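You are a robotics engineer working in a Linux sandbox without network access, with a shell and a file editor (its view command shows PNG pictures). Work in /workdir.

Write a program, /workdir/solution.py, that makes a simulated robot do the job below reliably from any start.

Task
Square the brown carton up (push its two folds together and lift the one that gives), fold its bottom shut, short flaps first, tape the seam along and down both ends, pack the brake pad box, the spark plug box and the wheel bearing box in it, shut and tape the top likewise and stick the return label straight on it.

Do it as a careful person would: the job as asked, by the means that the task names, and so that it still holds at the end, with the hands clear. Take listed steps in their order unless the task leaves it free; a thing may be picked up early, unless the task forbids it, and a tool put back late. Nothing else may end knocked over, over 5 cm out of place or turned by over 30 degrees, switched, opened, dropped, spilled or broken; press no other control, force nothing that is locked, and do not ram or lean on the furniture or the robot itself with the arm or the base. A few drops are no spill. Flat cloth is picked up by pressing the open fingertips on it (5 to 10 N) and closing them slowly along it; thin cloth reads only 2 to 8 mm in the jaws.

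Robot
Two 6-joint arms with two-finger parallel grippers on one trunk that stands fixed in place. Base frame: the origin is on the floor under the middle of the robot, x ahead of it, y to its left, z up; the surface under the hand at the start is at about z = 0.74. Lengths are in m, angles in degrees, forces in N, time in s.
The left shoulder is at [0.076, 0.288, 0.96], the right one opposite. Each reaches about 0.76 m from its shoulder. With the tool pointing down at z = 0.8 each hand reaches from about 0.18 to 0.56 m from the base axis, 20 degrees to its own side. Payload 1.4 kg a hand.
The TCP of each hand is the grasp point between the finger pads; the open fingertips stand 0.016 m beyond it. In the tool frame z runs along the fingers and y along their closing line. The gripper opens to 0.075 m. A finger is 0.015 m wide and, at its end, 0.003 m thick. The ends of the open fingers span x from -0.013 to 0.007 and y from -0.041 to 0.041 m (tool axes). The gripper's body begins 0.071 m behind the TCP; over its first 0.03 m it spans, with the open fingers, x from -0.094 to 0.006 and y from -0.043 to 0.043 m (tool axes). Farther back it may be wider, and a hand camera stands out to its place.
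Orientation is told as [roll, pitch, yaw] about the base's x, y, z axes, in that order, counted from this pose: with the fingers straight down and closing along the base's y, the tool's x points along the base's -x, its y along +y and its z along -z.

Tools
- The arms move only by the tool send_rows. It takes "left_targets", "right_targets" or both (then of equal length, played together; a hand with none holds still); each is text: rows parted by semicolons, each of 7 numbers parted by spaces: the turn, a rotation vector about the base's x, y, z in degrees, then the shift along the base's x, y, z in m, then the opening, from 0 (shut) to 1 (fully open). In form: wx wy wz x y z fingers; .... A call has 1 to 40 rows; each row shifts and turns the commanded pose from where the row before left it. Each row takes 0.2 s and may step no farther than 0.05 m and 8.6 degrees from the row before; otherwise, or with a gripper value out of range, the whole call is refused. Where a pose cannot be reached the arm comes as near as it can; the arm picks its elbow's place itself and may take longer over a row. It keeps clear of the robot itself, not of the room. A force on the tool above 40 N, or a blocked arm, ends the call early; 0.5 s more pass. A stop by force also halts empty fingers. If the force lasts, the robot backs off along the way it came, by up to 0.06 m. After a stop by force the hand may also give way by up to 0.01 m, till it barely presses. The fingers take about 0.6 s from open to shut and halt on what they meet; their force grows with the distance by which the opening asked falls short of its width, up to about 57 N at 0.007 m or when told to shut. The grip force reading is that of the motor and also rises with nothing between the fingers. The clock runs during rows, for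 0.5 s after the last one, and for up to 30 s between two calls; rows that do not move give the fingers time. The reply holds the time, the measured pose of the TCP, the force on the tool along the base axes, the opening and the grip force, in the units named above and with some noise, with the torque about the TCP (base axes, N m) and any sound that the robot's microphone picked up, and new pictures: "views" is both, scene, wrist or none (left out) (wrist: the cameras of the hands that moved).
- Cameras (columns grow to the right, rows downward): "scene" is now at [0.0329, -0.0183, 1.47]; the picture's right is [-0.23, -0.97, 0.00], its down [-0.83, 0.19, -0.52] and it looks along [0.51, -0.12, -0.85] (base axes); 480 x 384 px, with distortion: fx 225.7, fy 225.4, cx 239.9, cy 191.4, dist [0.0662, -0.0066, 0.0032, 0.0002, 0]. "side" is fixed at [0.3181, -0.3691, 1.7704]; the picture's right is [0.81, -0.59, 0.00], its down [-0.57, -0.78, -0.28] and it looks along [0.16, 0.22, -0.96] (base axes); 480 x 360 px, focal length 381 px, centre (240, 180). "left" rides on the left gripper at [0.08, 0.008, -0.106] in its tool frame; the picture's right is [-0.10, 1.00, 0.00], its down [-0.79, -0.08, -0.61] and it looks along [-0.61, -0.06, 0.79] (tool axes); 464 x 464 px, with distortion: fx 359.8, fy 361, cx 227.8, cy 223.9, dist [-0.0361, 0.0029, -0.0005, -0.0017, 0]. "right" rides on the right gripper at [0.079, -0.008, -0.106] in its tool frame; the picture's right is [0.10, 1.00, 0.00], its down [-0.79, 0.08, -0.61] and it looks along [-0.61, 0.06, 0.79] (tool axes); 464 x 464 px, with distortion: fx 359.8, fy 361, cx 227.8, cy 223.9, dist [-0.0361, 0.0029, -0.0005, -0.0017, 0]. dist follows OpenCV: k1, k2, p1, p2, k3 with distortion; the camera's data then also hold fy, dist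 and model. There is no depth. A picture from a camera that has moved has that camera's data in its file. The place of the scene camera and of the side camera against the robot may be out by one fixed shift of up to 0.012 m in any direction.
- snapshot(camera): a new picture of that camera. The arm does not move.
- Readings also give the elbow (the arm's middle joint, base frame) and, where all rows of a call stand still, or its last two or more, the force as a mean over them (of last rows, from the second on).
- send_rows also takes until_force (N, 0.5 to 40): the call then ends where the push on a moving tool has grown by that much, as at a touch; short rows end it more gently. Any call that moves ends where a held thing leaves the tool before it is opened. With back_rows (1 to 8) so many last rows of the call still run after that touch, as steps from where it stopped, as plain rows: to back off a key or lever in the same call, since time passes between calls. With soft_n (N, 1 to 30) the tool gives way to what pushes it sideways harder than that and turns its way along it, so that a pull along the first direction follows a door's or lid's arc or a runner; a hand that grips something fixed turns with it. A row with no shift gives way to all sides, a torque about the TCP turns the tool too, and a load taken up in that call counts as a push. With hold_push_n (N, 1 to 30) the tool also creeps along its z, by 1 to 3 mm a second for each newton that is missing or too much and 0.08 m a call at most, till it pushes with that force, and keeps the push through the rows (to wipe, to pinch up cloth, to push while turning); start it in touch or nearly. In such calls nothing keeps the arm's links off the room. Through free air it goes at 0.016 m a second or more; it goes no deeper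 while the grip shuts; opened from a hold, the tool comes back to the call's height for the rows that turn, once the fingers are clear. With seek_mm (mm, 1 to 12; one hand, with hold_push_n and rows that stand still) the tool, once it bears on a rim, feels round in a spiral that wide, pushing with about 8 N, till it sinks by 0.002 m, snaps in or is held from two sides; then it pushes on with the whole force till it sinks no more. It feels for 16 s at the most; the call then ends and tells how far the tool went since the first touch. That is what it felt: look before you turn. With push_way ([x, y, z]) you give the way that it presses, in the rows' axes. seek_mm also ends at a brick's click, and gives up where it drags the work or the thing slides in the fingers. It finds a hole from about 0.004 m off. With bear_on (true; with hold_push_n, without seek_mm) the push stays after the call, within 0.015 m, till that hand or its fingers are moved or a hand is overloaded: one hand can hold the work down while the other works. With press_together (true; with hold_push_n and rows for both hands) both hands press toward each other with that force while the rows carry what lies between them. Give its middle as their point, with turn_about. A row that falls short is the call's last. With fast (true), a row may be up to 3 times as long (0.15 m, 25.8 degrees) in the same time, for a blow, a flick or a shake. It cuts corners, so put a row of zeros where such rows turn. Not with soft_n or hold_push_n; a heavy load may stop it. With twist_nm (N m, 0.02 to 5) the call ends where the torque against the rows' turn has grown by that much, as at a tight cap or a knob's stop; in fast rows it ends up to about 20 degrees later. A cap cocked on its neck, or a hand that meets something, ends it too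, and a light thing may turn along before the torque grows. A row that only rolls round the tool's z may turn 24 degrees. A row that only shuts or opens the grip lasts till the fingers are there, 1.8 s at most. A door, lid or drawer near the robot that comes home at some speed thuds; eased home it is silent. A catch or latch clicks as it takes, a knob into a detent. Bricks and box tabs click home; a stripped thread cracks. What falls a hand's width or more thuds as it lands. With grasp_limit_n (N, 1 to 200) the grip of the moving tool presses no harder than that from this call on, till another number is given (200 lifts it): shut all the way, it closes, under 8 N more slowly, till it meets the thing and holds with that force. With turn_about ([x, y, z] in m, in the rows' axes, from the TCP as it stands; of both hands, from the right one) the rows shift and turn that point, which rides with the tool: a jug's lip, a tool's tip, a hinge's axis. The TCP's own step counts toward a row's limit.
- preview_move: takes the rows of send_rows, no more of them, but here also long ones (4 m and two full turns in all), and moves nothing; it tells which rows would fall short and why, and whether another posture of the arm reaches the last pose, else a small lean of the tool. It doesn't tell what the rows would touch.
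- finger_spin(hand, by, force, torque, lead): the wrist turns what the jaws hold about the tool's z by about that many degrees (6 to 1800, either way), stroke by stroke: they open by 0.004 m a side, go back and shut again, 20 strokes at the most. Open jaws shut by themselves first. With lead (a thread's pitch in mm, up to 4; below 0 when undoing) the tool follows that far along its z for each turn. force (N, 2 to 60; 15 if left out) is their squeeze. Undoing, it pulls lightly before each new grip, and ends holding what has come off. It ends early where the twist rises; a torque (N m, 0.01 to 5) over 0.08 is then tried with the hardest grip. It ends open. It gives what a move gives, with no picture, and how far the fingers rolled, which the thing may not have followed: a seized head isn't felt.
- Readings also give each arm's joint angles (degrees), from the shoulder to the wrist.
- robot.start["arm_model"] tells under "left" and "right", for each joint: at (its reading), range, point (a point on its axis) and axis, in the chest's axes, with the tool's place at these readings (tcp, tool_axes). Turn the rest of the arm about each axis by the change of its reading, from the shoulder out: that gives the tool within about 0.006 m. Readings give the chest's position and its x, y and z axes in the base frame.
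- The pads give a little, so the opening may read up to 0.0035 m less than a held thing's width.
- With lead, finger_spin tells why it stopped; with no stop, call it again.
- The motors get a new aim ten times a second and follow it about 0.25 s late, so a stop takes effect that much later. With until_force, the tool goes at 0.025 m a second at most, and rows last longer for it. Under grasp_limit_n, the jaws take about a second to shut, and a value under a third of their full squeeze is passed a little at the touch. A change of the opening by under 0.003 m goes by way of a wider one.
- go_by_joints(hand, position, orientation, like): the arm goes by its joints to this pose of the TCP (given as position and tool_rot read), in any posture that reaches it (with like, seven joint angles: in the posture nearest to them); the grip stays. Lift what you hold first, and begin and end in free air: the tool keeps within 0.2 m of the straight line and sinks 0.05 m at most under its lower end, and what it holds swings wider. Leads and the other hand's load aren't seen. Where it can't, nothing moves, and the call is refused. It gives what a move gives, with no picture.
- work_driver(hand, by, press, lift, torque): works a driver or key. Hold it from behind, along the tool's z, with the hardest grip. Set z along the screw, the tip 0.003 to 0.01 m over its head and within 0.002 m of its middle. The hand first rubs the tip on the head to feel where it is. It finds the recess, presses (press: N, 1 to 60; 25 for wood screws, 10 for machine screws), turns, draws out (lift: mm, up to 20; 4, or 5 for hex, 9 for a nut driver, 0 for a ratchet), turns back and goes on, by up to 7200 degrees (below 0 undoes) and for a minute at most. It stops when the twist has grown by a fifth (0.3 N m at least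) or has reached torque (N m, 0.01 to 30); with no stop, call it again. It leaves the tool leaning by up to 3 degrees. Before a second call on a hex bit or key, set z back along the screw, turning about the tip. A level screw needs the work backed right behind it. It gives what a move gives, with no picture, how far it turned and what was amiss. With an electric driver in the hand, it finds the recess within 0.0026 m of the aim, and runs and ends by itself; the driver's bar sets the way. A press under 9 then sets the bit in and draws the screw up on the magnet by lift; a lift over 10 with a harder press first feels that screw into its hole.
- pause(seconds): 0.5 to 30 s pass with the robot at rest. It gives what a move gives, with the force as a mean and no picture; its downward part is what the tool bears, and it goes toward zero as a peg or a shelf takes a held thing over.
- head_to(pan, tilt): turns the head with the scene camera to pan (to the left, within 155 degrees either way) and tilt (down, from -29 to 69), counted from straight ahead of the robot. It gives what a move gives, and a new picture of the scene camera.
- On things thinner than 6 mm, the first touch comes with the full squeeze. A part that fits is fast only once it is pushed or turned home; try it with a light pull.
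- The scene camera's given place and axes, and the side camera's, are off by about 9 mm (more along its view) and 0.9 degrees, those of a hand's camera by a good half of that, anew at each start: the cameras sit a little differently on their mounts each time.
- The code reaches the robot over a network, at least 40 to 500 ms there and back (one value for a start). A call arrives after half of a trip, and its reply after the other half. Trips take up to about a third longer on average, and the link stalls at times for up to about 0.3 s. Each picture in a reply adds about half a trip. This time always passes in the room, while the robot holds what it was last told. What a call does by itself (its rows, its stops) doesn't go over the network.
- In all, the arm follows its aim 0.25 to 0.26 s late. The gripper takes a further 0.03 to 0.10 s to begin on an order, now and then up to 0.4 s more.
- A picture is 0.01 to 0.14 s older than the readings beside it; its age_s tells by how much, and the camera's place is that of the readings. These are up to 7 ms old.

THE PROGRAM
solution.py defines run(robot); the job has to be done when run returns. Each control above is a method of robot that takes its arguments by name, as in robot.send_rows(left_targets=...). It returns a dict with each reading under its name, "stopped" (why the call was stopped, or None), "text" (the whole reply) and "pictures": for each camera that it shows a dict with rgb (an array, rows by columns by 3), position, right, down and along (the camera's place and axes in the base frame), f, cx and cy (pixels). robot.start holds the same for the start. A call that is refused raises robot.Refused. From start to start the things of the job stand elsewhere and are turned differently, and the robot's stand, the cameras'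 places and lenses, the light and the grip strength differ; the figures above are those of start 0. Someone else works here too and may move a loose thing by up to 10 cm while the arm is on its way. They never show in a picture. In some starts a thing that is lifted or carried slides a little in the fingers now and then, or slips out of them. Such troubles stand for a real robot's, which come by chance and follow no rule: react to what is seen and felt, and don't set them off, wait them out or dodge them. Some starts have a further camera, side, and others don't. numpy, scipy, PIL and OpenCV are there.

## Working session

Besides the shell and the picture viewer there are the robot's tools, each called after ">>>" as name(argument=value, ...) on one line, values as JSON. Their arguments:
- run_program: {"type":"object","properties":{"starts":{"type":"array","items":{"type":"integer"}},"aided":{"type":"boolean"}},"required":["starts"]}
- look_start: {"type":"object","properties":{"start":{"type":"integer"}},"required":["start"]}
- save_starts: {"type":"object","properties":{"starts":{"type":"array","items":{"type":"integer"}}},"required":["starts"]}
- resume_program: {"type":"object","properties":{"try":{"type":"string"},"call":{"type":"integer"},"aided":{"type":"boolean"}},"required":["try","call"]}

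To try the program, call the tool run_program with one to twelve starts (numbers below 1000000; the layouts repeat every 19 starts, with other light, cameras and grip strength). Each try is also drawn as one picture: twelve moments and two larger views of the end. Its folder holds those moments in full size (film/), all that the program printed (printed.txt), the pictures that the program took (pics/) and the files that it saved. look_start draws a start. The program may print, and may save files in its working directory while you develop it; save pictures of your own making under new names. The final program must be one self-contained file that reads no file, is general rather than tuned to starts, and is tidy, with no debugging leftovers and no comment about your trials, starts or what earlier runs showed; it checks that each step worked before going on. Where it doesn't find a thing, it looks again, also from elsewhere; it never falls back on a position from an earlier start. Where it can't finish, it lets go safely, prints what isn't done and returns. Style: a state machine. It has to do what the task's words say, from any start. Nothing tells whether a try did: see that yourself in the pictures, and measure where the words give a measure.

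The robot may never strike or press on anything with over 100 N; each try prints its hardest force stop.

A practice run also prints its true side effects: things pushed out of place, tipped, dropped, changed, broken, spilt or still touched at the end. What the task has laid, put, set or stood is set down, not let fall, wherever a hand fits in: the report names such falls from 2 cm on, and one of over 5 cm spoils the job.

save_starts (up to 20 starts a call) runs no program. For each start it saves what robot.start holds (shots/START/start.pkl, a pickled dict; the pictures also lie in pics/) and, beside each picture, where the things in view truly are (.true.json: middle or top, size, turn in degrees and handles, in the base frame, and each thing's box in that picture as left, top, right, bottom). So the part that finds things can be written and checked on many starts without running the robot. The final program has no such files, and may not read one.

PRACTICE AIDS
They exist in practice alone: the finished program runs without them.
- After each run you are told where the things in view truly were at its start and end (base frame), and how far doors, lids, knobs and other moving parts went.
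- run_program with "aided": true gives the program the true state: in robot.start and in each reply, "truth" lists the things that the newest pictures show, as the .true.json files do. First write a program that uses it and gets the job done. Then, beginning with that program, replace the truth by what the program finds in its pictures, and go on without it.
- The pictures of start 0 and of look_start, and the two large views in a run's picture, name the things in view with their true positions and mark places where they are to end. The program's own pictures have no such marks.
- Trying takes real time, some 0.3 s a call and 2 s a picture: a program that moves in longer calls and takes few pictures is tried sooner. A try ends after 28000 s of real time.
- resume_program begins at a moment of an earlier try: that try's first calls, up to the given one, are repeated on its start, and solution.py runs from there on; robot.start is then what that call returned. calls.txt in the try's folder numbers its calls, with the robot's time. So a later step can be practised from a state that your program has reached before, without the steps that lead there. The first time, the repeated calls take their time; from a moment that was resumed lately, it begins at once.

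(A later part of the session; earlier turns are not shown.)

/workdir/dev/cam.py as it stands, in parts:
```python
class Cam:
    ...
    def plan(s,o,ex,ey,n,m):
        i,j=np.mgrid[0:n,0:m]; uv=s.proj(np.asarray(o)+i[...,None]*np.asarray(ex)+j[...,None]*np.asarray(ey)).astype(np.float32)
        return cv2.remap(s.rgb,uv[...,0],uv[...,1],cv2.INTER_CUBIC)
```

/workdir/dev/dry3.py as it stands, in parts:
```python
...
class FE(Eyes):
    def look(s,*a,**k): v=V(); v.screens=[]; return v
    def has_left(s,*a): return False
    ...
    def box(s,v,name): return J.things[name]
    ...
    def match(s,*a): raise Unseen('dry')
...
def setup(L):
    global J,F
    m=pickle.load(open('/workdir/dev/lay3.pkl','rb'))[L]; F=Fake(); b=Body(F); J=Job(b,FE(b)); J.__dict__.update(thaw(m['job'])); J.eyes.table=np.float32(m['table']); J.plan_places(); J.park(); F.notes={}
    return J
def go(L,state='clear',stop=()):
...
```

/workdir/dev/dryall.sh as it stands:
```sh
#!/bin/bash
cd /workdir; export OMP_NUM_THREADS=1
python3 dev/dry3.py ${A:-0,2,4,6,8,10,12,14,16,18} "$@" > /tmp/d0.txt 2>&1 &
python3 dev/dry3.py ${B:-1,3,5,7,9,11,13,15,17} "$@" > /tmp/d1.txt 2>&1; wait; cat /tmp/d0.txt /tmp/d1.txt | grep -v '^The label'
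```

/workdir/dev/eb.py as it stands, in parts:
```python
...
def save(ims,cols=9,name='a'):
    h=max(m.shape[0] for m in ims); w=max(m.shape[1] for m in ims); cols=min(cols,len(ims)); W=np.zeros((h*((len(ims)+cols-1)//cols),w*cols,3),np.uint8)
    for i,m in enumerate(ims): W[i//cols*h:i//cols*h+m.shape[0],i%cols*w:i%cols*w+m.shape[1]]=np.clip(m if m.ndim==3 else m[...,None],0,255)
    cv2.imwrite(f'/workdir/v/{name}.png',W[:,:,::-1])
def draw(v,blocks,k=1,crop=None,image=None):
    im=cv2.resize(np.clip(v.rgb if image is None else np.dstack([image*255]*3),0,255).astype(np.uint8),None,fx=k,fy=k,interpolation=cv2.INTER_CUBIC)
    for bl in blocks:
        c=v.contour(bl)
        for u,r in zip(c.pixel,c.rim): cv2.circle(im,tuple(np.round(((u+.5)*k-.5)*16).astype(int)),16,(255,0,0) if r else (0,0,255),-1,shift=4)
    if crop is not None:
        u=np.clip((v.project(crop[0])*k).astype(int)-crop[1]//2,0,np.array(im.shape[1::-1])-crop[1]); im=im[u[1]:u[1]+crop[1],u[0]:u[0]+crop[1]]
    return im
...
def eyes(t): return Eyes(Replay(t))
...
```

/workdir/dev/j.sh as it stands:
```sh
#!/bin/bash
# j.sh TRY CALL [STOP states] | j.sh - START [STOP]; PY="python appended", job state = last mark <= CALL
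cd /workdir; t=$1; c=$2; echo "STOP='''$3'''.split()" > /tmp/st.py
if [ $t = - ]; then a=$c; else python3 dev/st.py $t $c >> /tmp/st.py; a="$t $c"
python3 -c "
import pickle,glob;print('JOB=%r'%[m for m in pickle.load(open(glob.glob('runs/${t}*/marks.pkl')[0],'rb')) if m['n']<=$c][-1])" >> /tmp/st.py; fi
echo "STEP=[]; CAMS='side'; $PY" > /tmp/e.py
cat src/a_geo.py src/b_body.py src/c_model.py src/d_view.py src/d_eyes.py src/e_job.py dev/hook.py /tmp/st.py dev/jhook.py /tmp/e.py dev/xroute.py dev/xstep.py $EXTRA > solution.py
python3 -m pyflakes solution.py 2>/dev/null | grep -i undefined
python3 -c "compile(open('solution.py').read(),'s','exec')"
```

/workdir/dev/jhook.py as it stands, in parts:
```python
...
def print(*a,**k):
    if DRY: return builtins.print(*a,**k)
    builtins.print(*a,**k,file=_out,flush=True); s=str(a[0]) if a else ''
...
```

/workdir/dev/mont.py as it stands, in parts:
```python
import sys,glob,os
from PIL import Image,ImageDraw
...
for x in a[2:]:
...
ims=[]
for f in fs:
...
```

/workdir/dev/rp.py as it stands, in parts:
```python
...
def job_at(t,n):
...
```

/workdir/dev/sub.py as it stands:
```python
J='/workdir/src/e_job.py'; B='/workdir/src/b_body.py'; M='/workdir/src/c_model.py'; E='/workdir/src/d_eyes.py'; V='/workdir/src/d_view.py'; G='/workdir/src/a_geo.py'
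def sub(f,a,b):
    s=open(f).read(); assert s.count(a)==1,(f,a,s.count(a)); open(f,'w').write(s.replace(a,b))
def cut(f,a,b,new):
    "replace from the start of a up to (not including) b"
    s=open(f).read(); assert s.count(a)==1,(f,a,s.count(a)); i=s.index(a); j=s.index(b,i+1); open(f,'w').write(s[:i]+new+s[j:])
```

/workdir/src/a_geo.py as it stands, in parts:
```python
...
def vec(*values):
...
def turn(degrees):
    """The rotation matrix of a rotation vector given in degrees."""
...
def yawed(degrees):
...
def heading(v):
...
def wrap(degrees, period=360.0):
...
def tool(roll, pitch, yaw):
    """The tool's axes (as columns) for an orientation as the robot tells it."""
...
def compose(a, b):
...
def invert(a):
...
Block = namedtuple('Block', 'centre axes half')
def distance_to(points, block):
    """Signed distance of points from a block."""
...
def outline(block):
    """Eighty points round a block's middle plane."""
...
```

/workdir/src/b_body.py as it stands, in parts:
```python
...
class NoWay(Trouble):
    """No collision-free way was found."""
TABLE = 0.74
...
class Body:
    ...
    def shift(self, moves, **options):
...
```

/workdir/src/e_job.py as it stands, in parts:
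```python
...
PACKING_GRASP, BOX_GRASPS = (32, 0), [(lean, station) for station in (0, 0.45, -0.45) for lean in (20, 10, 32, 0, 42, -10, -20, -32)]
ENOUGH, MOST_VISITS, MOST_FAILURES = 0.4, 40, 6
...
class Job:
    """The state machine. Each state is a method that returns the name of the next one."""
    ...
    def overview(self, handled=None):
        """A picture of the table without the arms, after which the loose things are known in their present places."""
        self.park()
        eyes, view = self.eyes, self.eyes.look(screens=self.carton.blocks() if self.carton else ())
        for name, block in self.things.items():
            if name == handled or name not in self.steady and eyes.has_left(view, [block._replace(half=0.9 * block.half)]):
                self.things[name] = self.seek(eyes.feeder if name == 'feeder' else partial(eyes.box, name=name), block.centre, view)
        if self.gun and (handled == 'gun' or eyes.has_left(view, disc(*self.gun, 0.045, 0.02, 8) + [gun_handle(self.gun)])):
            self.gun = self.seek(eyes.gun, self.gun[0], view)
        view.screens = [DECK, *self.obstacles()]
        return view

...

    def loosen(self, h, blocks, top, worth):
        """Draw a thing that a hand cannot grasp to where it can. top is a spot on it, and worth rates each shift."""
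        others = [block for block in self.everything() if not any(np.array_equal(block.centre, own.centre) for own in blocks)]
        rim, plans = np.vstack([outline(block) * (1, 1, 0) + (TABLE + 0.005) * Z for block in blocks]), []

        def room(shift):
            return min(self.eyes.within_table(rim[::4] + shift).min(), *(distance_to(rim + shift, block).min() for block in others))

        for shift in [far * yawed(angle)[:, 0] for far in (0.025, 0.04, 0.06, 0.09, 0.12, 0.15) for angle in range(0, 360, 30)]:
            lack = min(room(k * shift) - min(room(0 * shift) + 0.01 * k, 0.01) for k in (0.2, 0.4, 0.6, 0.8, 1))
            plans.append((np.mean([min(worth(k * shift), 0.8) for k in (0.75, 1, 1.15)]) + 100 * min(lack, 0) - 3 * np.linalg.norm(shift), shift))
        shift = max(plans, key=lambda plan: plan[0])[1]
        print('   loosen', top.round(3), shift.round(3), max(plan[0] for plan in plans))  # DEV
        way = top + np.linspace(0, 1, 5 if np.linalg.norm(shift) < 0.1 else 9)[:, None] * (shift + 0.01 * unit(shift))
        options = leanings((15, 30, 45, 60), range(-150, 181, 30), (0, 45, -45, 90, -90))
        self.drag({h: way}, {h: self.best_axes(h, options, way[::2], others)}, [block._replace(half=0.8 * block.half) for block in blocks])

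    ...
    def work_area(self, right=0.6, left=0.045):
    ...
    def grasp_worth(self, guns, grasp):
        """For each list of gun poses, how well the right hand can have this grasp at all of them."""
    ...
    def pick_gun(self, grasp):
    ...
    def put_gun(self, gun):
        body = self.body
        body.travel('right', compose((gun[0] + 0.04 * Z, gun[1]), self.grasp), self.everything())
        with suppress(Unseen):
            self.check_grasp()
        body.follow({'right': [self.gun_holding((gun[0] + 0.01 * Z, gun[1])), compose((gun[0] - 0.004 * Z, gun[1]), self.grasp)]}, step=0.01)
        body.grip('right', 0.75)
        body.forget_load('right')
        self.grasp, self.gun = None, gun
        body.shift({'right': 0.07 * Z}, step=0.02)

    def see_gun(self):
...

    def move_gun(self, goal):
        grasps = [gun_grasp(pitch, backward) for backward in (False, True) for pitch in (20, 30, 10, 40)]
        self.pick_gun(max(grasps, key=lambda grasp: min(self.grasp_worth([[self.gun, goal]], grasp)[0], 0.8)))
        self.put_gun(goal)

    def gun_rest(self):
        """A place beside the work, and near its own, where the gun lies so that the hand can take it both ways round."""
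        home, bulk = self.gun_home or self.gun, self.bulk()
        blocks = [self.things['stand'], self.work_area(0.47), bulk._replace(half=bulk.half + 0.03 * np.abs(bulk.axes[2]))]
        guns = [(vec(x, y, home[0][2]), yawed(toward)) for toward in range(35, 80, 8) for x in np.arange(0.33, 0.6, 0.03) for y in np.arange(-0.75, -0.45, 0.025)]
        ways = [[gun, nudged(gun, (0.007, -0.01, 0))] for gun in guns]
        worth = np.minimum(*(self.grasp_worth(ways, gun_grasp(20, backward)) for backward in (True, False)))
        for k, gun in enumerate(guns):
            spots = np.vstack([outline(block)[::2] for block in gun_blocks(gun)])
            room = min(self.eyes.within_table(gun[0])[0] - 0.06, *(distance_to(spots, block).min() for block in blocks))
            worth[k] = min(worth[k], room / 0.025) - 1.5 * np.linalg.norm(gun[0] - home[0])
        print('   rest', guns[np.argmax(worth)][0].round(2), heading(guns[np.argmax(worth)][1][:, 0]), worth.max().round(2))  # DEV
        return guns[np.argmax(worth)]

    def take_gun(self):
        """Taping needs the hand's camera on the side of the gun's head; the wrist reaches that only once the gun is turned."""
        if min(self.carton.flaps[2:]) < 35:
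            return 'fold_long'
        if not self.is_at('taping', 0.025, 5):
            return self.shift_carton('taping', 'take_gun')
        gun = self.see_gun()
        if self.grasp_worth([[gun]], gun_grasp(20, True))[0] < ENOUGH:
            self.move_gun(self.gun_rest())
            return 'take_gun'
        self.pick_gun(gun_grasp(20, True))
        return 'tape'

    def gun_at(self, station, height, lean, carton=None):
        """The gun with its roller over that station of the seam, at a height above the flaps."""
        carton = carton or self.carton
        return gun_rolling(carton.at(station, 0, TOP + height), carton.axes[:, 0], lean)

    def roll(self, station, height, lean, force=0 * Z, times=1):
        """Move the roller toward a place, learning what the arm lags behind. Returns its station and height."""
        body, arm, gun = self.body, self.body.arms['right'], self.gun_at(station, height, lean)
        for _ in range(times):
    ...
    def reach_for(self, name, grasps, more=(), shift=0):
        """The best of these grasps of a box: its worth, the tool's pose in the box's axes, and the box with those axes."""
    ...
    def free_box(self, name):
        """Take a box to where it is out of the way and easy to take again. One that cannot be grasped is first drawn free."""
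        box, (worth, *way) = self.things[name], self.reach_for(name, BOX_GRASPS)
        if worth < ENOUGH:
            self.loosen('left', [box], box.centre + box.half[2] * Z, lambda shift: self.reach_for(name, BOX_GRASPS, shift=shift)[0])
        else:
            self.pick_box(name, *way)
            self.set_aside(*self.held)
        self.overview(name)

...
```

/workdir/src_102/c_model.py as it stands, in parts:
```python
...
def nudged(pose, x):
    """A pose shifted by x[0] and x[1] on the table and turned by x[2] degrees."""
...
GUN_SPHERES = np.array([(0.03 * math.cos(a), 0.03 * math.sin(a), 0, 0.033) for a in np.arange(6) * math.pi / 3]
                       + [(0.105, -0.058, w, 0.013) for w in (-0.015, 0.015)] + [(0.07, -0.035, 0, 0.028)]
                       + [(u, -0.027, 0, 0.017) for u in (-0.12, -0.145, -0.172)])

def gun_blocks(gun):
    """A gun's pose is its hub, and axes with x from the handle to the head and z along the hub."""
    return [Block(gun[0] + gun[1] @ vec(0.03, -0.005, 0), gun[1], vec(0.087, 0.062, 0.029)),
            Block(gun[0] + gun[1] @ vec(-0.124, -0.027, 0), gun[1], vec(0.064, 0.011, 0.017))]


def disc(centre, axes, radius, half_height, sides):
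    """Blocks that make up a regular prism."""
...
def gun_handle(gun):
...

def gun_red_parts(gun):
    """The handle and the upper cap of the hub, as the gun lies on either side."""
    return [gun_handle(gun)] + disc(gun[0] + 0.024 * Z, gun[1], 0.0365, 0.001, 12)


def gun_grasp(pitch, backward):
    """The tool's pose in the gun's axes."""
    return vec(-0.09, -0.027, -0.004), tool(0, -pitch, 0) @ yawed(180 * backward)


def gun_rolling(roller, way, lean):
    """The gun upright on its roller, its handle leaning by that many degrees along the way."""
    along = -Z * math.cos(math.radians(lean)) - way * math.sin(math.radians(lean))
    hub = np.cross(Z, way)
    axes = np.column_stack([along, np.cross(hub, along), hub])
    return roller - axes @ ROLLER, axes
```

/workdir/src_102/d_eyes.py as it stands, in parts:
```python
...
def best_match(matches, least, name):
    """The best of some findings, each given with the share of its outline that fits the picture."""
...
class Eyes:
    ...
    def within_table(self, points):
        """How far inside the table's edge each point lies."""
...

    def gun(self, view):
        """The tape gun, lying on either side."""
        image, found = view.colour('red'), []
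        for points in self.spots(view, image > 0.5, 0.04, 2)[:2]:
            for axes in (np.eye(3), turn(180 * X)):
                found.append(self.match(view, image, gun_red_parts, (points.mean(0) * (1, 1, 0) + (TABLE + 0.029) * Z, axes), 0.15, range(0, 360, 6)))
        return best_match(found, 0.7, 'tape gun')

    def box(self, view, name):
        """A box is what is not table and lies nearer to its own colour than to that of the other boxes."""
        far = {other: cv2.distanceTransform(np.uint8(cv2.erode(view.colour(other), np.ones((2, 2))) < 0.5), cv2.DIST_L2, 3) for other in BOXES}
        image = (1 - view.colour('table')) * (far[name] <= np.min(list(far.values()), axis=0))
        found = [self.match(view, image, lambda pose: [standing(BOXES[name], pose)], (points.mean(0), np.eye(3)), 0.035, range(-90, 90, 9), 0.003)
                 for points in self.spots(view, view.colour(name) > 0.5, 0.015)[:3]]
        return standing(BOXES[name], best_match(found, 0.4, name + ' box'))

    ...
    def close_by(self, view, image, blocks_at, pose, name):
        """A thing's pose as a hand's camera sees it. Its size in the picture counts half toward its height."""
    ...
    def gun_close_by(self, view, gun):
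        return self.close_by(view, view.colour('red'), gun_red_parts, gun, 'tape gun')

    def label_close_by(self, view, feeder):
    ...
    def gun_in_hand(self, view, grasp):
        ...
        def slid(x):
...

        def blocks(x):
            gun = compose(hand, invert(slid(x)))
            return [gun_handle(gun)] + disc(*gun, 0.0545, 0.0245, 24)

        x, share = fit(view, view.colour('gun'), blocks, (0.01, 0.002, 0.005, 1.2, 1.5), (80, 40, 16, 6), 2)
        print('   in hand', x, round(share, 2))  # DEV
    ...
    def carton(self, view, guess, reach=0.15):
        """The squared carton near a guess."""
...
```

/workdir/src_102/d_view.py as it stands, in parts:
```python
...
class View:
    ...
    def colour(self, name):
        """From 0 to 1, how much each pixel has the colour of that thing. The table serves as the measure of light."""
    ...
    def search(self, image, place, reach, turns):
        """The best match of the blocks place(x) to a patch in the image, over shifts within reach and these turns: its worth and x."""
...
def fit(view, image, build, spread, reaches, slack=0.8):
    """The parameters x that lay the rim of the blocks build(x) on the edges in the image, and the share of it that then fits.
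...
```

View /workdir/v/a.png

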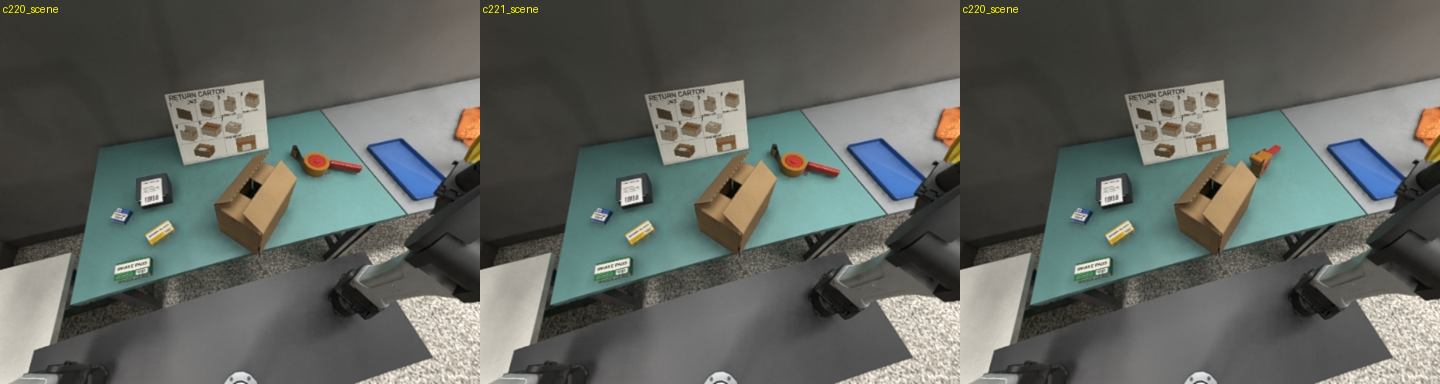

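```bash
cd /workdir; sleep 120; cat /tmp/dry.txt | cut -c1-220 | head -60; pgrep -f dry3 | wc -l
```

```text
Traceback (most recent call last):
  File "/workdir/dev/dry3.py", line 76, in <module>
    for L in sys.argv[1].split(','): setup(int(L)); go(int(L),stop=sys.argv[2:])
                                                    ~~^^^^^^^^^^^^^^^^^^^^^^^^^^
  File "/workdir/dev/dry3.py", line 67, in go
    try: new=getattr(J,state)()
             ~~~~~~~~~~~~~~~~^^
  File "<string>", line 878, in stick_label
  File "<string>", line 285, in has_label
AttributeError: 'V' object has no attribute 'sees'
Traceback (most recent call last):
  File "/workdir/dev/dry3.py", line 76, in <module>
    for L in sys.argv[1].split(','): setup(int(L)); go(int(L),stop=sys.argv[2:])
                                                    ~~^^^^^^^^^^^^^^^^^^^^^^^^^^
  File "/workdir/dev/dry3.py", line 67, in go
    try: new=getattr(J,state)()
             ~~~~~~~~~~~~~~~~^^
  File "<string>", line 878, in stick_label
  File "<string>", line 285, in has_label
AttributeError: 'V' object has no attribute 'sees'
0
```

```bash
cd /workdir; grep -n "has_left\|label_on_carton" dev/dry3.py | cut -c1-200; cat > /tmp/ed.py <<'E'
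exec(open('/workdir/dev/sub.py').read())
sub(M,'''def gun_red_parts(gun):
    """The handle and the upper cap of the hub, as the gun lies on either side."""
    return [gun_handle(gun)] + disc(gun[0] + 0.024 * Z, gun[1], 0.0365, 0.001, 12)


def gun_grasp(pitch, backward):
    """The tool's pose in the gun's axes."""
    return vec(-0.09, -0.027, -0.004), tool(0, -pitch, 0) @ yawed(180 * backward)
''','''def gun_red_parts(gun):
    """The handle and the upper cap of the hub, as the gun lies on either side."""
    return [gun_handle(gun)] + disc(gun[0] + 0.024 * Z, gun[1], 0.0365, 0.001, 12)


def gun_parts(gun, radius=0.0545, half_width=0.0245):
    """The handle and the roll."""
    return [gun_handle(gun)] + disc(*gun, radius, half_width, 24)


def gun_roll(gun):
    """How the gun lies: 0 on its proper side, 180 on the other, and 90 either way on its edge."""
    return wrap(90 * round(heading((gun[1][2, 2], -gun[1][2, 1])) / 90) - 1) + 1


def gun_grasp(pitch, backward, roll=0):
    """The tool's pose in the gun's axes."""
    side = turn(roll * X)
    return vec(-0.11 if roll % 180 else -0.09, -0.027, 0) - 0.004 * side[:, 2], side @ tool(0, -pitch, 0) @ yawed(180 * backward)
''')
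sub(M,'''

def gun_blocks(gun):''','''GUN_ON_SIDE = [turn(roll * X) for roll in (0, 180)]
GUN_ON_EDGE = [turn(pitch * Y) @ turn(roll * X) for pitch, roll in ((-6, 90), (-21, -90), (50, -90))]


def gun_blocks(gun):''')
cut(E,'    def gun(self, view):','    def box(self, view, name):','''    def gun(self, view):
        """The tape gun, lying on either side or, failing that, standing on its edge."""
        spots = [points.mean(0) * (1, 1, 0) + TABLE * Z for points in self.spots(view, view.colour('red') > 0.5, 0.04, 2)[:2]]

        def matches(colour, parts, attitudes, height):
            return [self.match(view, view.colour(colour), parts, (spot + height * Z, axes), 0.15, range(0, 360, 6)) for spot in spots for axes in attitudes]

        with suppress(Unseen):
            return best_match(matches('red', gun_red_parts, GUN_ON_SIDE, 0.029), 0.7, 'tape gun')
        return best_match(matches('gun', gun_parts, GUN_ON_EDGE, 0.057), 0.65, 'tape gun')

''')
sub(E,"""        return self.close_by(view, view.colour('red'), gun_red_parts, gun, 'tape gun')
""","""        colour, parts = ('gun', gun_parts) if gun_roll(gun) % 180 else ('red', gun_red_parts)
        return self.close_by(view, view.colour(colour), parts, gun, 'tape gun')
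""")
sub(E,"""        def blocks(x):
            gun = compose(hand, invert(slid(x)))
            return [gun_handle(gun)] + disc(*gun, 0.0545, 0.0245, 24)

        x, share = fit(view, view.colour('gun'), blocks, (0.01""","""        x, share = fit(view, view.colour('gun'), lambda x: gun_parts(compose(hand, invert(slid(x)))), (0.01""")
sub(J,"disc(*self.gun, 0.045, 0.02, 8) + [gun_handle(self.gun)]","gun_parts(self.gun, 0.046, 0.02)")
sub(J,'''    def loosen(self, h, blocks, top, worth):
        """Draw a thing that a hand cannot grasp to where it can. top is a spot on it, and worth rates each shift."""''','''    def loosen(self, h, blocks, core, top, worth):
        """Draw a thing that a hand cannot grasp to where it can.

        The blocks cover the thing, the core lies within it, top is a spot on it, and worth rates each shift.
        """''')
sub(J,"others)}, [block._replace(half=0.8 * block.half) for block in blocks])","others)}, core)")
sub(J,"""            self.loosen('left', [box], box.centre + box.half[2] * Z, lambda""","""            self.loosen('left', [box], [box._replace(half=0.8 * box.half)], box.centre + box.half[2] * Z,
                        lambda""")
sub(J,"""        body.shift({'right': 0.07 * Z}, step=0.02)
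""","""        body.shift({'right': -0.07 * body.aim['right'][1][:, 2]}, step=0.015)
""")
cut(J,"    def move_gun(self, goal):","    def take_gun(self):",'''    def move_gun(self, goal):
        """Take the gun to goal or, where it lies amiss after a fall, make it fit to be taken."""
        gun, grasps = self.gun, [gun_grasp(pitch, backward) for backward in (False, True) for pitch in (20, 30, 10, 40)]

        def worth(shift):
            return max(self.grasp_worth([[(gun[0] + shift, gun[1])]], grasp)[0] for grasp in grasps)

        if gun_roll(gun):
            self.right_gun()
        elif worth(0) < ENOUGH:
            self.loosen('right', gun_blocks(gun), gun_parts(gun, 0.046, 0.02), gun[0] + 0.026 * Z, worth)
        else:
            self.pick_gun(max(grasps, key=lambda grasp: min(self.grasp_worth([[gun, goal]], grasp)[0], 0.8)))
            self.put_gun(goal)

    def right_gun(self):
        """Roll a gun that stands on its edge or lies on the wrong side so far that it settles a quarter turn farther on."""
        roll = gun_roll(self.gun)
        axes = turn((99 if roll == 180 else -0.36 * roll) * X)
        guns, room = self.gun_places(TABLE + (GUN_SPHERES[:, 3] - GUN_SPHERES[:, :3] @ axes[2]).max(), [yawed(toward) @ axes for toward in range(0, 360, 20)])
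        plans = []
        for grasp in [gun_grasp(pitch, backward, roll) for backward in (False, True) for pitch in (20, 35, 50)]:
            worth = np.minimum(np.minimum(self.grasp_worth([[gun] for gun in guns], grasp), room), self.grasp_worth([[self.gun]], grasp)[0])
            worth -= [np.linalg.norm(gun[0] - self.gun[0]) for gun in guns]
            plans.append((worth.max(), grasp, guns[np.argmax(worth)]))
        worth, grasp, goal = max(plans, key=lambda plan: plan[0])
        print('   right', roll, [round(plan[0], 2) for plan in plans], goal[0].round(2), heading(goal[1][:, 0]))  # DEV
        if worth < -0.5:
            raise NoWay('the hand has no room to turn the tape gun over')
        self.pick_gun(grasp)
        self.put_gun(goal)

    def gun_places(self, height, attitudes):
        """Poses of the gun beside the work, and for each how much room it has there, from 1 for ample to 0 for none."""
        bulk = self.bulk()
        blocks = [self.things['stand'], self.work_area(0.47), bulk._replace(half=bulk.half + 0.03 * np.abs(bulk.axes[2]))]
        guns = [(vec(x, y, height), axes) for axes in attitudes for x in np.arange(0.3, 0.6, 0.03) for y in np.arange(-0.75, -0.45, 0.025)]
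        spots = np.array([np.vstack([outline(block)[::2] for block in gun_blocks(gun)]) for gun in guns])
        room = [self.eyes.within_table([gun[0] for gun in guns]) - 0.06, *(distance_to(spots, block).min(1) for block in blocks)]
        return guns, np.minimum(np.min(room, axis=0) / 0.025, 1)

    def gun_rest(self):
        """A place beside the work, and near its own, where the gun lies so that the hand can take it both ways round."""
        home = self.gun_home or self.gun
        guns, room = self.gun_places(home[0][2], [yawed(toward) for toward in range(35, 80, 8)])
        ways = [[gun, nudged(gun, (0.007, -0.01, 0))] for gun in guns]
        worth = np.min([room, *(self.grasp_worth(ways, gun_grasp(20, backward)) for backward in (True, False))], axis=0)
        worth -= [1.5 * np.linalg.norm(gun[0] - home[0]) for gun in guns]
        print('   rest', guns[np.argmax(worth)][0].round(2), heading(guns[np.argmax(worth)][1][:, 0]), worth.max().round(2))  # DEV
        return guns[np.argmax(worth)]

''')
sub(J,"""        if self.grasp_worth([[gun]], gun_grasp(20, True))[0] < ENOUGH:
""","""        if gun_roll(gun) or self.grasp_worth([[gun]], gun_grasp(20, True))[0] < ENOUGH:
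""")
E
python3 /tmp/ed.py; sed -i "s/Eyes.has_left *=/Eyes.has_label=Eyes.has_left=/" dev/dry3.py; sed -n 25,76p dev/dry3.py | cut -c1-260
```

```text
36:    def has_left(s,*a): return False
47:    def label_on_carton(s,v,c,l): return Block(c.centre,c.axes,LABEL)
            T={**{n:[b] for n,b in J.things.items() if not({'pick_box','loosen'}&set(names) and n in BOXES and np.linalg.norm(b.centre-p[-1])<.1) and not('take_label' in names and n=='feeder')},'gun':gun_blocks(J.gun) if J.gun and not {'pick_gun','put_gun'}&se
            for n,bl in T.items():
                for b in bl:
                    g=(distance_to(cs,b)-rs)[:,:-2].min()
                    if g<0.002: s.note(h+' '+n+'@'+[x for x in names[1:] if x not in('call','grip','travel','shift','follow','track','bring','approach','<listcomp>')][0],round(float(g),3))
        return s.out()
    def go_by_joints(s,**k): return s.out()
class V:
    screens=[]
class FE(Eyes):
    def look(s,*a,**k): v=V(); v.screens=[]; return v
    def has_left(s,*a): return False
    def blank(s,v,guess): return guess
    def likeliest_carton(s,v,guesses): return guesses[0]
    def gun(s,v): return J.gun
    def box_close_by(s,v,n,b): return b
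    def box(s,v,name): return J.things[name]
    def gun_close_by(s,v,g): return g
    def label_close_by(s,v,f): return label_on(f)
    def match(s,*a): raise Unseen('dry')
    def gun_in_hand(s,v,g): return g
    def taped(s,*a): return 1.0
    def label_on_carton(s,v,c,l): return Block(c.centre,c.axes,LABEL)
def width(s,h):
    f=sys._getframe(1); n=f.f_code.co_name
    return {'pick_gun':0.022,'carry_by_flap':0.004,'take_label':0.0003}.get(n) or (2*f.f_locals['box'].half[1] if n=='pick_box' else 0.022 if n=='withdraw' else s.opening[h]*0.075)
Body.width=width; Body.force=lambda s,h:np.zeros(3)
_drag=Job.drag
def drag(s,ways,axes,watched=None):
    _drag(s,ways,axes,watched)
    for n,b in s.things.items():
        if watched and np.allclose(b.centre,watched[0].centre): s.things[n]=b._replace(centre=b.centre+ways['left'][-1]-ways['left'][0]); s.visits['loosen']+=1
Job.drag=drag
def setup(L):
    global J,F
    m=pickle.load(open('/workdir/dev/lay3.pkl','rb'))[L]; F=Fake(); b=Body(F); J=Job(b,FE(b)); J.__dict__.update(thaw(m['job'])); J.eyes.table=np.float32(m['table']); J.plan_places(); J.park(); F.notes={}
    return J
def go(L,state='clear',stop=()):
    out=[]; t0=time.time()
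    while state not in stop and state!='done':
        J.visits[state]+=1
        if J.visits[state]>12: out.append('LOOP '+state); break
        try: new=getattr(J,state)()
        except Trouble as e: out.append('TROUBLE %s %s %s'%(state,e,[f.name for f in traceback.extract_tb(e.__traceback__)[1:4]])); break
        own=[J.carton.hull()] if J.carton else [blank_block(J.blank)]
        g=min(distance_to(outline(o._replace(centre=o.centre*(1,1,0)+Z*(TABLE+.01)) if abs(o.axes[2,2])>.5 else Block(o.centre*(1,1,0)+Z*(TABLE+.01),o.axes[:,[0,2,1]],o.half[[0,2,1]])),b).min() for o in own for b in J.obstacles())
        if g<0.008 and state!='clear': F.note('carton',round(float(g),3))
        if F.notes: out.append('%s %s'%(state,F.notes)); F.notes={}
        state=new
    print(L,'wx %.2f'%J.work_x,state,'%.0fs'%(time.time()-t0),'rows',F.rows,{k:v for k,v in J.visits.items() if k in('clear','straighten','loosen')},*list(dict.fromkeys(out))[:6],sep=' | ',flush=True)
if sys.argv[0].endswith('dry3.py'):
    for L in sys.argv[1].split(','): setup(int(L)); go(int(L),stop=sys.argv[2:])
```

```bash
cd /workdir; python3 - <<'E'
s=open('dev/dry3.py').read()
s=s.replace("    def has_left(s,*a): return False\n","    def has_left(s,*a): return False\n    has_label=has_left\n")
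s=s.replace("    for n,b in s.things.items():\n        if watched","    if watched and list(ways)==['right']: s.gun=(s.gun[0]+ways['right'][-1]-ways['right'][0],s.gun[1]); s.visits['loosen']+=10\n    for n,b in s.things.items():\n        if watched")
s=s.replace("not {'pick_gun','put_gun'}","not {'pick_gun','put_gun','loosen'}")
open('dev/dry3.py','w').write(s)
E
cat > /tmp/t.py <<'E'
exec(open('/workdir/dev/rp.py').read())
ims=[]
for t,n in (('096',220),('095',221),('100_start11',517)):
    J,E=job_at(t,n); v=look(E,n,screens=J.carton.blocks()); t0=time.time()
    _b=best_match
    def best_match(m,l,name,_b=_b): print([round(x[1],2) for x in m]); return _b(m,l,name)
    g=E.gun(v); best_match=_b; print(t,g[0],heading(g[1][:,0]),gun_roll(g),g[1][2,0],time.time()-t0)
    ims.append(draw(v,[gun_parts(g)],4,(g[0],400)))
save(ims)
E
python3 /tmp/t.py; tail -5 runs/096_start14/printed.txt; (dev/dryall.sh > /tmp/dry.txt 2>&1 &)
```

```text
[np.float64(0.44), np.float64(0.39), np.float64(0.44), np.float64(0.38)]
[np.float64(0.68), np.float64(0.64), np.float64(0.4), np.float64(0.67), np.float64(0.68), np.float64(0.39)]
096 [ 0.5836 -0.4618  0.797 ] 128.7124291401384 -90.0 0.10452846326765344 2.2739129066467285
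[np.float64(0.95), np.float64(0.84), np.float64(0.95), np.float64(0.84)]
095 [ 0.5733 -0.5113  0.769 ] 49.89995477925701 0.0 0.0 0.7989299297332764
[np.float64(0.59), np.float64(0.6), np.float64(0.92), np.float64(0.85)]
100_start11 [ 0.4914 -0.6711  0.769 ] 42.51283276487235 0.0 0.0 0.7678656578063965
   close tape gun 0.93
## 213 tape
>214 thud Trouble in tape: a move was cut short: stopped in row 31 (right hand): the held thing left the tool; the commanded pose is now the measured one ['travel:409', 'follow:2227', 'follow:306'].
## 214 recover
Trouble in recover: the tape gun is not seen ['see_carton:1320', 'overview:1311', 'gun:1094'].
```

View /workdir/v/a.png

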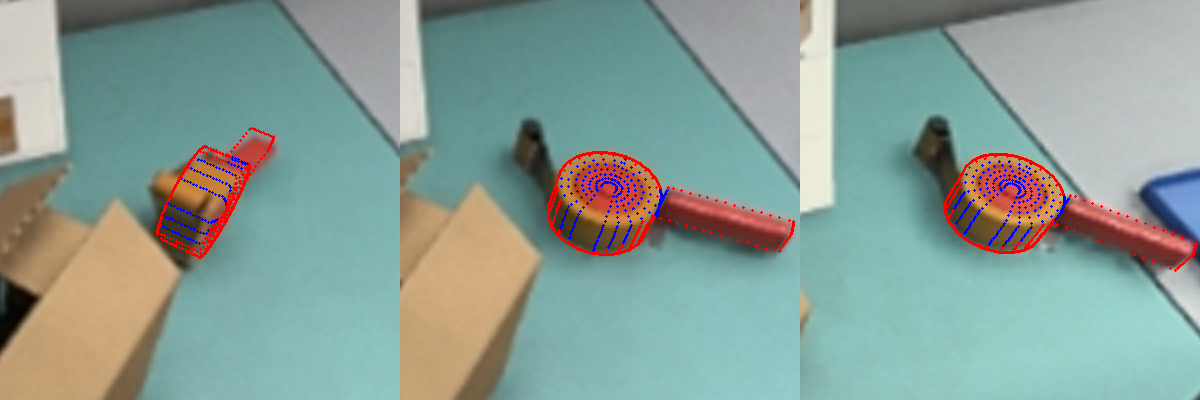

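```bash
cd /workdir; cat > /tmp/t.py <<'E'
exec(open('/workdir/dev/rp.py').read())
ims=[]
def head(gun): return Block(gun[0]+gun[1]@vec(0.082,-0.046,0),gun[1]@yawed(-29),vec(0.032,0.011,0.024))
def full(gun): return gun_parts(gun)+[head(gun)]
J,E=job_at('096',220); v=look(E,220,screens=J.carton.blocks())
spot=E.spots(v,v.colour('red')>0.5,0.04,2)[0].mean(0)*(1,1,0)+(TABLE+0.057)*Z
for im in (v.colour('gun'),1-v.colour('table')):
  for ax in GUN_ON_EDGE:
    g,sh=E.match(v,im,full,(spot,ax),0.15,range(0,360,6))
    print(g[0],round(heading(g[1][:,0])),round(sh,2),round(v.search(im,lambda x:full(g),0,[0])[0],2))
    ims.append(draw(v,[full(g)],4,(g[0],300),im))
J,E=job_at('095',221); v=look(E,221); g=E.gun(v); ims.append(draw(v,[full(g)],4,(g[0],300)))
v=look(E,223,'right'); g=E.gun_close_by(v,g); ims.append(cv2.resize(draw(v,[full(g)]),(300,300)))
save(ims,3)
E
python3 /tmp/t.py
```

```text
[ 0.5826 -0.4607  0.797 ] 128 0.66 0.42
[ 0.5764 -0.4558  0.797 ] 129 0.75 0.55
[ 0.5922 -0.4516  0.797 ] -18 0.42 0.51
[ 0.5832 -0.4714  0.797 ] 129 0.7 0.56
[ 0.5806 -0.467   0.797 ] 128 0.62 0.71
[ 0.5909 -0.4476  0.797 ] -12 0.51 0.62
   close tape gun [np.float64(0.95)] -0.002
```

View /workdir/v/a.png

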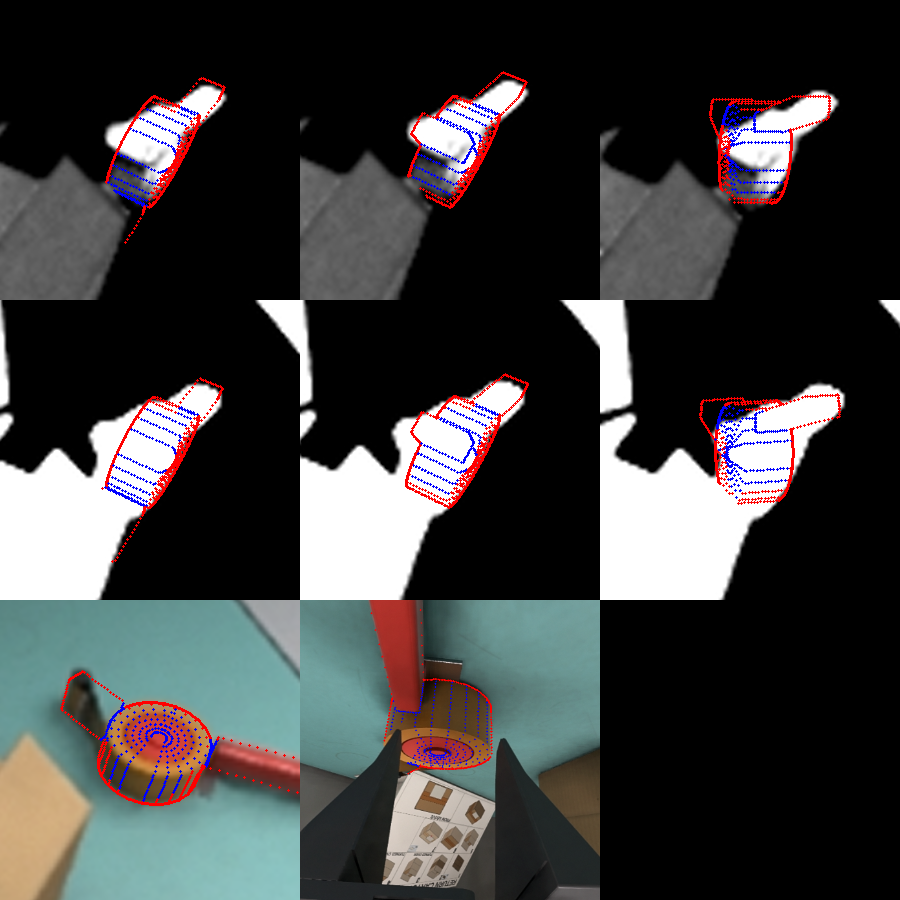

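```bash
cd /workdir; cat > /tmp/ed.py <<'E'
exec(open('/workdir/dev/sub.py').read())
sub(M,'''def gun_roll(gun):''','''def gun_whole(gun):
    return gun_parts(gun) + [Block(gun[0] + gun[1] @ vec(0.082, -0.044, 0), gun[1] @ yawed(-36), vec(0.034, 0.011, 0.024))]


def gun_roll(gun):''')
sub(E,"""        return best_match(matches('gun', gun_parts, GUN_ON_EDGE, 0.057), 0.65, 'tape gun')
""","""        return best_match([(gun, (share + view.search(1 - view.colour('table'), lambda _: gun_whole(gun), 0, [0])[0]) / 2)
                           for gun, share in matches('gun', gun_whole, GUN_ON_EDGE, 0.057)], 0.62, 'tape gun')
""")
sub(E,"('gun', gun_parts) if gun_roll","('gun', gun_whole) if gun_roll")
E
sleep 200; while pgrep -f dry3 >/dev/null; do sleep 5; done; python3 /tmp/ed.py; cat /tmp/dry.txt | cut -c1-260
```

```text
0 | wx 0.39 | done | 43s | rows | 3667 | {'clear': 3, 'straighten': 2} | square {'left limit': -0.5} | stand_up {'left limit': -0.5} | check_standing {'left limit': 0.4} | fold_short {'left limit': -0.6}
2 | wx 0.39 | done | 46s | rows | 3700 | {'clear': 3, 'straighten': 1} | square {'left limit': -0.5} | stand_up {'left limit': -0.5} | check_standing {'left limit': 1.3}
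4 | wx 0.39 | done | 56s | rows | 3931 | {'clear': 5, 'loosen': 2, 'straighten': 2} | square {'left feeder@square': -0.007, 'right gun@square': -0.006} | stand_up {'left limit': -0.5} | check_standing {'left limit': 0.1}
6 | wx 0.39 | done | 44s | rows | 3651 | {'clear': 3, 'straighten': 2} | stand_up {'left limit': -0.5} | check_standing {'left limit': 0.9}
8 | wx 0.39 | done | 41s | rows | 3582 | {'clear': 3, 'straighten': 1} | stand_up {'left limit': -0.5} | check_standing {'left limit': 0.5}
10 | wx 0.39 | done | 40s | rows | 3815 | {'clear': 3, 'straighten': 2} | stand_up {'left limit': -0.5} | check_standing {'left limit': 0.1}
12 | wx 0.39 | done | 41s | rows | 3532 | {'clear': 2, 'straighten': 1} | square {'right gun@square': -0.0} | stand_up {'left limit': -0.5} | check_standing {'left limit': 0.2}
14 | wx 0.39 | done | 32s | rows | 3632 | {'clear': 2, 'straighten': 2} | stand_up {'left limit': -0.5} | check_standing {'left limit': 0.2}
16 | wx 0.39 | done | 41s | rows | 3781 | {'clear': 5, 'loosen': 1, 'straighten': 2} | stand_up {'left limit': -0.5} | check_standing {'left limit': 0.5}
18 | wx 0.43 | done | 37s | rows | 3752 | {'clear': 5, 'loosen': 1, 'straighten': 1} | stand_up {'left limit': -0.5} | check_standing {'left limit': 1.2}
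1 | wx 0.39 | done | 48s | rows | 3589 | {'clear': 3, 'straighten': 1} | stand_up {'left limit': -0.5} | check_standing {'left limit': 1.3}
3 | wx 0.39 | done | 40s | rows | 3674 | {'clear': 2, 'straighten': 2} | stand_up {'left limit': -0.5} | check_standing {'left limit': 0.8}
5 | wx 0.39 | done | 49s | rows | 3789 | {'clear': 4, 'loosen': 1, 'straighten': 2} | stand_up {'left limit': -0.5} | check_standing {'left limit': 1.3}
7 | wx 0.39 | done | 41s | rows | 4005 | {'clear': 4, 'straighten': 4} | stand_up {'left limit': -0.5} | check_standing {'left limit': 0.9}
9 | wx 0.39 | done | 40s | rows | 3624 | {'clear': 2, 'straighten': 2} | stand_up {'left limit': -0.5} | check_standing {'left limit': 0.1}
11 | wx 0.39 | done | 41s | rows | 3590 | {'clear': 4, 'straighten': 1} | clear {'left deck@pick_box': -0.031, 'left deck@lower_box': -0.022} | square {'left feeder@square': 0.001} | stand_up {'left limit': -0.5} | check_standing {'left limit': 0.2}
13 | wx 0.43 | done | 36s | rows | 3759 | {'clear': 4, 'loosen': 1, 'straighten': 2} | stand_up {'left limit': -0.5} | check_standing {'left limit': 0.5}
15 | wx 0.39 | done | 42s | rows | 3825 | {'clear': 4, 'loosen': 1, 'straighten': 2} | stand_up {'left limit': -0.5} | check_standing {'left limit': 1.3}
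17 | wx 0.43 | done | 35s | rows | 3767 | {'clear': 1, 'straighten': 2} | stand_up {'left limit': -0.5} | check_standing {'left limit': 0.1}
```

```bash
cd /workdir; sed -n 1,25p dev/dry3.py | cut -c1-330; cat > /tmp/t.py <<'E'
import sys; sys.argv=['x']
exec(open('/workdir/dev/dry3.py').read())
setup(11); import builtins
def print(*a,**k): builtins.print(*a,**k)
print({n:(b.centre.round(3),round(heading(b.axes[:,0]))) for n,b in J.things.items()})
_p=Job.pick_box
def pb(s,name,grasp,box):
    print('pick',name,compose(box,grasp)[0],compose(box,grasp)[1][:,2],s.reach_for(name,BOX_GRASPS)[0]); _p(s,name,grasp,box); print(F.notes)
Job.pick_box=pb
go(11,stop=['straighten'])
E
python3 /tmp/t.py
```

```text
# dry3.py LAYOUT [stop states]: the whole job with perfect arms and eyes that see what is believed
import sys,time,pickle,traceback
exec(open('/workdir/dev/eb.py').read()); exec(''.join(l for l in open('/workdir/src/e_job.py') if '# DEV' not in l or 'V' in sys.argv))
_j=open('/workdir/dev/jhook.py').read(); exec(_j[_j.index('def thaw'):_j.index('def run(')])
Arm.STIFFNESS=Arm.STIFFNESS*1e6; np.set_printoptions(precision=3,suppress=True,linewidth=170)
def R2rpy(R): return Rotation.from_matrix(R@DOWN).as_euler('xyz',degrees=True)
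class Fake:
    class Refused(Exception): pass
    def __init__(s):
        s.start=dict(start(0)); s.r=dict(s.start); s.k={h:Arm(s.start['arm_model'][h],vec(0,0,.96)) for h in HANDS}; s.c={h:(np.array(s.r[h+'_position']),tool(*s.r[h+'_tool_rot'])) for h in HANDS}; s.notes={}; s.rows=0
    def out(s):
        for h in HANDS: s.r[h+'_position']=list(s.c[h][0]); s.r[h+'_tool_rot']=list(R2rpy(s.c[h][1]))
        s.r.update(pictures={},stopped=None,text='heard: rip snap'); return dict(s.r)
    def note(s,k,v): s.notes[k]=min(v,s.notes.get(k,9))
    def send_rows(s,**k):
        for h in HANDS:
            if h+'_targets' not in k: continue
            P=[]
            for row in k[h+'_targets'].split(';'):
                x=np.array(row.split(),float); s.c[h]=(s.c[h][0]+x[3:6],turn(x[:3])@s.c[h][1]); P.append(s.c[h]); s.rows+=1
            p,R=(np.array([a[i] for a in P]) for i in (0,1)); m=s.k[h].room(p,R).min()
            if m<2: s.note(h+' limit',round(float(m),1))
            cs,rs=s.k[h].spheres(s.k[h].angles(p,R)[0],J.body.cover(h,x[6])); at=sys._getframe(); names=[]
            while at: names.append(at.f_code.co_name); at=at.f_back
            T={**{n:[b] for n,b in J.things.items() if not({'pick_box','loosen'}&set(names) and n in BOXES and np.linalg.norm(b.centre-p[-1])<.1) and not('take_label' in names and n=='feeder')},'gun':gun_blocks(J.gun) if J.gun and not {'pick_gun','put_gun','loosen'}&set(names) else [],'deck':[DECK,MAST,HEAD],'carton':J.carton.bl
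{'stand': (array([ 0.7  , -0.288,  0.847]), -2), 'feeder': (array([0.516, 0.128, 0.778]), -4), 'spark': (array([0.345, 0.092, 0.753]), -63), 'brake': (array([0.196, 0.095, 0.757]), 24), 'bearing': (array([0.34 , 0.207, 0.752]), -16)}
pick spark [0.343 0.097 0.763] [ 0.154 -0.306 -0.94 ] 1.0
{}
pick brake [0.201 0.097 0.763] [-0.312 -0.14  -0.94 ] 1.0
{'left deck@pick_box': -0.031}
11 | wx 0.39 | straighten | 4s | rows | 233 | {'clear': 4} | clear {'left deck@pick_box': -0.031, 'left deck@lower_box': -0.022}
```

```bash
cd /workdir; PY="MAXREC=3" dev/j.sh 096 220 "tape"; grep -c . solution.py
```

```text
2108
```

>>> resume_program(try="096_start14", call=220, aided=true)

```text
start 14: the program ran to its end; ended at 557 s after 48 calls; force stops 0; side effects: rt gun on the floor; picture: runs/104_start14/film.png
truly, at the start (base frame, m): brown carton middle [0.46, -0.06, 0.742], turned -90.0 degrees; brake pad box middle [0.321, 0.267, 0.757], turned -93.0 degrees; brown carton inside top [0.415, -0.06, 0.828], turned -90.0 degrees; spark plug box middle [0.365, 0.119, 0.753], turned -65.0 degrees; wheel bearing box middle [0.545, 0.323, 0.752], turned 61.0 degrees; return label middle [0.585, 0.19, 0.815], turned -90.0 degrees; brown carton front bottom flap middle [0.366, -0.06, 0.742], turned to 0.0 degrees (shut 90.0, open 0.0); brown carton left bottom flap middle [0.37, -0.025, 0.749], turned to 0.0 degrees (shut 90.0, open 0.0); brown carton back bottom flap middle [0.366, -0.23, 0.752], turned to 0.0 degrees (shut 90.0, open 0.0); brown carton left wall middle [0.46, -0.025, 0.749], turned to 2.0 degrees (shut 90.0, open 0.0); brown carton back wall middle [0.46, -0.23, 0.752], turned to 178.0 degrees (shut 90.0, open 0.0); brown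 carton left top flap middle [0.55, -0.025, 0.749], turned to 0.0 degrees (shut 90.0, open 0.0); brown carton front top flap middle [0.554, -0.06, 0.742], turned to 0.0 degrees (shut 90.0, open 0.0); label feeder middle [0.611, 0.19, 0.777], turned -90.0 degrees; brown carton back top flap middle [0.554, -0.23, 0.752], turned to 0.0 degrees (shut 90.0, open 0.0)
truly, at the end (base frame, m): brown carton middle [0.339, -0.232, 0.876], turned -48.0 degrees; brake pad box middle [0.321, 0.267, 0.757], turned -93.0 degrees; brown carton inside top [0.403, -0.173, 0.921], turned -48.0 degrees; spark plug box middle [0.431, 0.181, 0.753], turned -65.0 degrees; wheel bearing box middle [0.545, 0.323, 0.752], turned 61.0 degrees; return label middle [0.585, 0.19, 0.815], turned -90.0 degrees; brown carton front bottom flap middle [0.365, -0.208, 0.953], turned to 53.2 degrees (shut 90.0, open 0.0); brown carton front top flap middle [0.339, -0.232, 0.783], turned to -0.7 degrees (shut 90.0, open 0.0); brown carton right bottom flap middle [0.46, -0.233, 0.921], turned to 93.4 degrees (shut 90.0, open 0.0)
truly, parts that move: brown carton front bottom flap turns from 90 (shut) to 0 (open) degrees: 0 at the start, -0.7 to 90.7 on the way, 53.2 at the end; brown carton left bottom flap turns from 90 (shut) to 0 (open) degrees: 0 at the start, 0 to 172 on the way, 93.6 at the end; brown carton back bottom flap turns from 90 (shut) to 0 (open) degrees: 0 at the start, -13.7 to 86.4 on the way, 44.7 at the end; brown carton left wall turns from 90 (shut) to 0 (open) degrees: 2 at the start, 2 to 135 on the way, 87.7 at the end; brown carton back wall turns from 90 (shut) to 0 (open) degrees: 178 at the start, 45 to 178 on the way, 92.3 at the end; brown carton left top flap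 turns from 90 (shut) to 0 (open) degrees: 0 at the start, 0 to 0 on the way, 0 at the end; brown carton front top flap turns from 90 (shut) to 0 (open) degrees: 0 at the start, -1 to 8.9 on the way, -0.7 at the end; brown carton back top flap turns from 90 (shut) to 0 (open) degrees: 0 at the start, 0 to 1.9 on the way, 1.1 at the end
Trouble in recover: the tape gun is not seen ['seek:1427', 'gun:1190', 'best_match:1018'].
Trouble in recover: the tape gun is not seen ['seek:1427', 'gun:1190', 'best_match:1018'].
Trouble in recover: the tape gun is not seen ['seek:1427', 'gun:1190', 'best_match:1018'].
Trouble in recover: the tape gun is not seen ['seek:1427', 'gun:1190', 'best_match:1018'].
```

```bash
cd /workdir; cat runs/104_start14/dev.txt | cut -c1-150 | head; ls runs/104_start14/ | head -12; python3 dev/mont.py 3 1 $(ls runs/104_start14/c*_scene.png | head -2) $(ls runs/104_start14/c*_right.png | head -1)
```

```text
## 220 recover
>222 thud, thud Trouble in recover: the tape gun is not seen ['seek:1427', 'gun:1190', 'best_match:1018'].
Trouble in recover: the tape gun is not seen ['seek:1427', 'gun:1190', 'best_match:1018'].
Trouble in recover: the tape gun is not seen ['seek:1427', 'gun:1190', 'best_match:1018'].
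Trouble in recover: the tape gun is not seen ['seek:1427', 'gun:1190', 'best_match:1018'].
c225_scene.png
c227_right.png
c229_scene.png
c230_scene.png
c231_scene.png
c232_scene.png
c236_scene.png
c237_scene.png
c239_right.png
c241_scene.png
c242_scene.png
c243_scene.png
(1440, 464)
```

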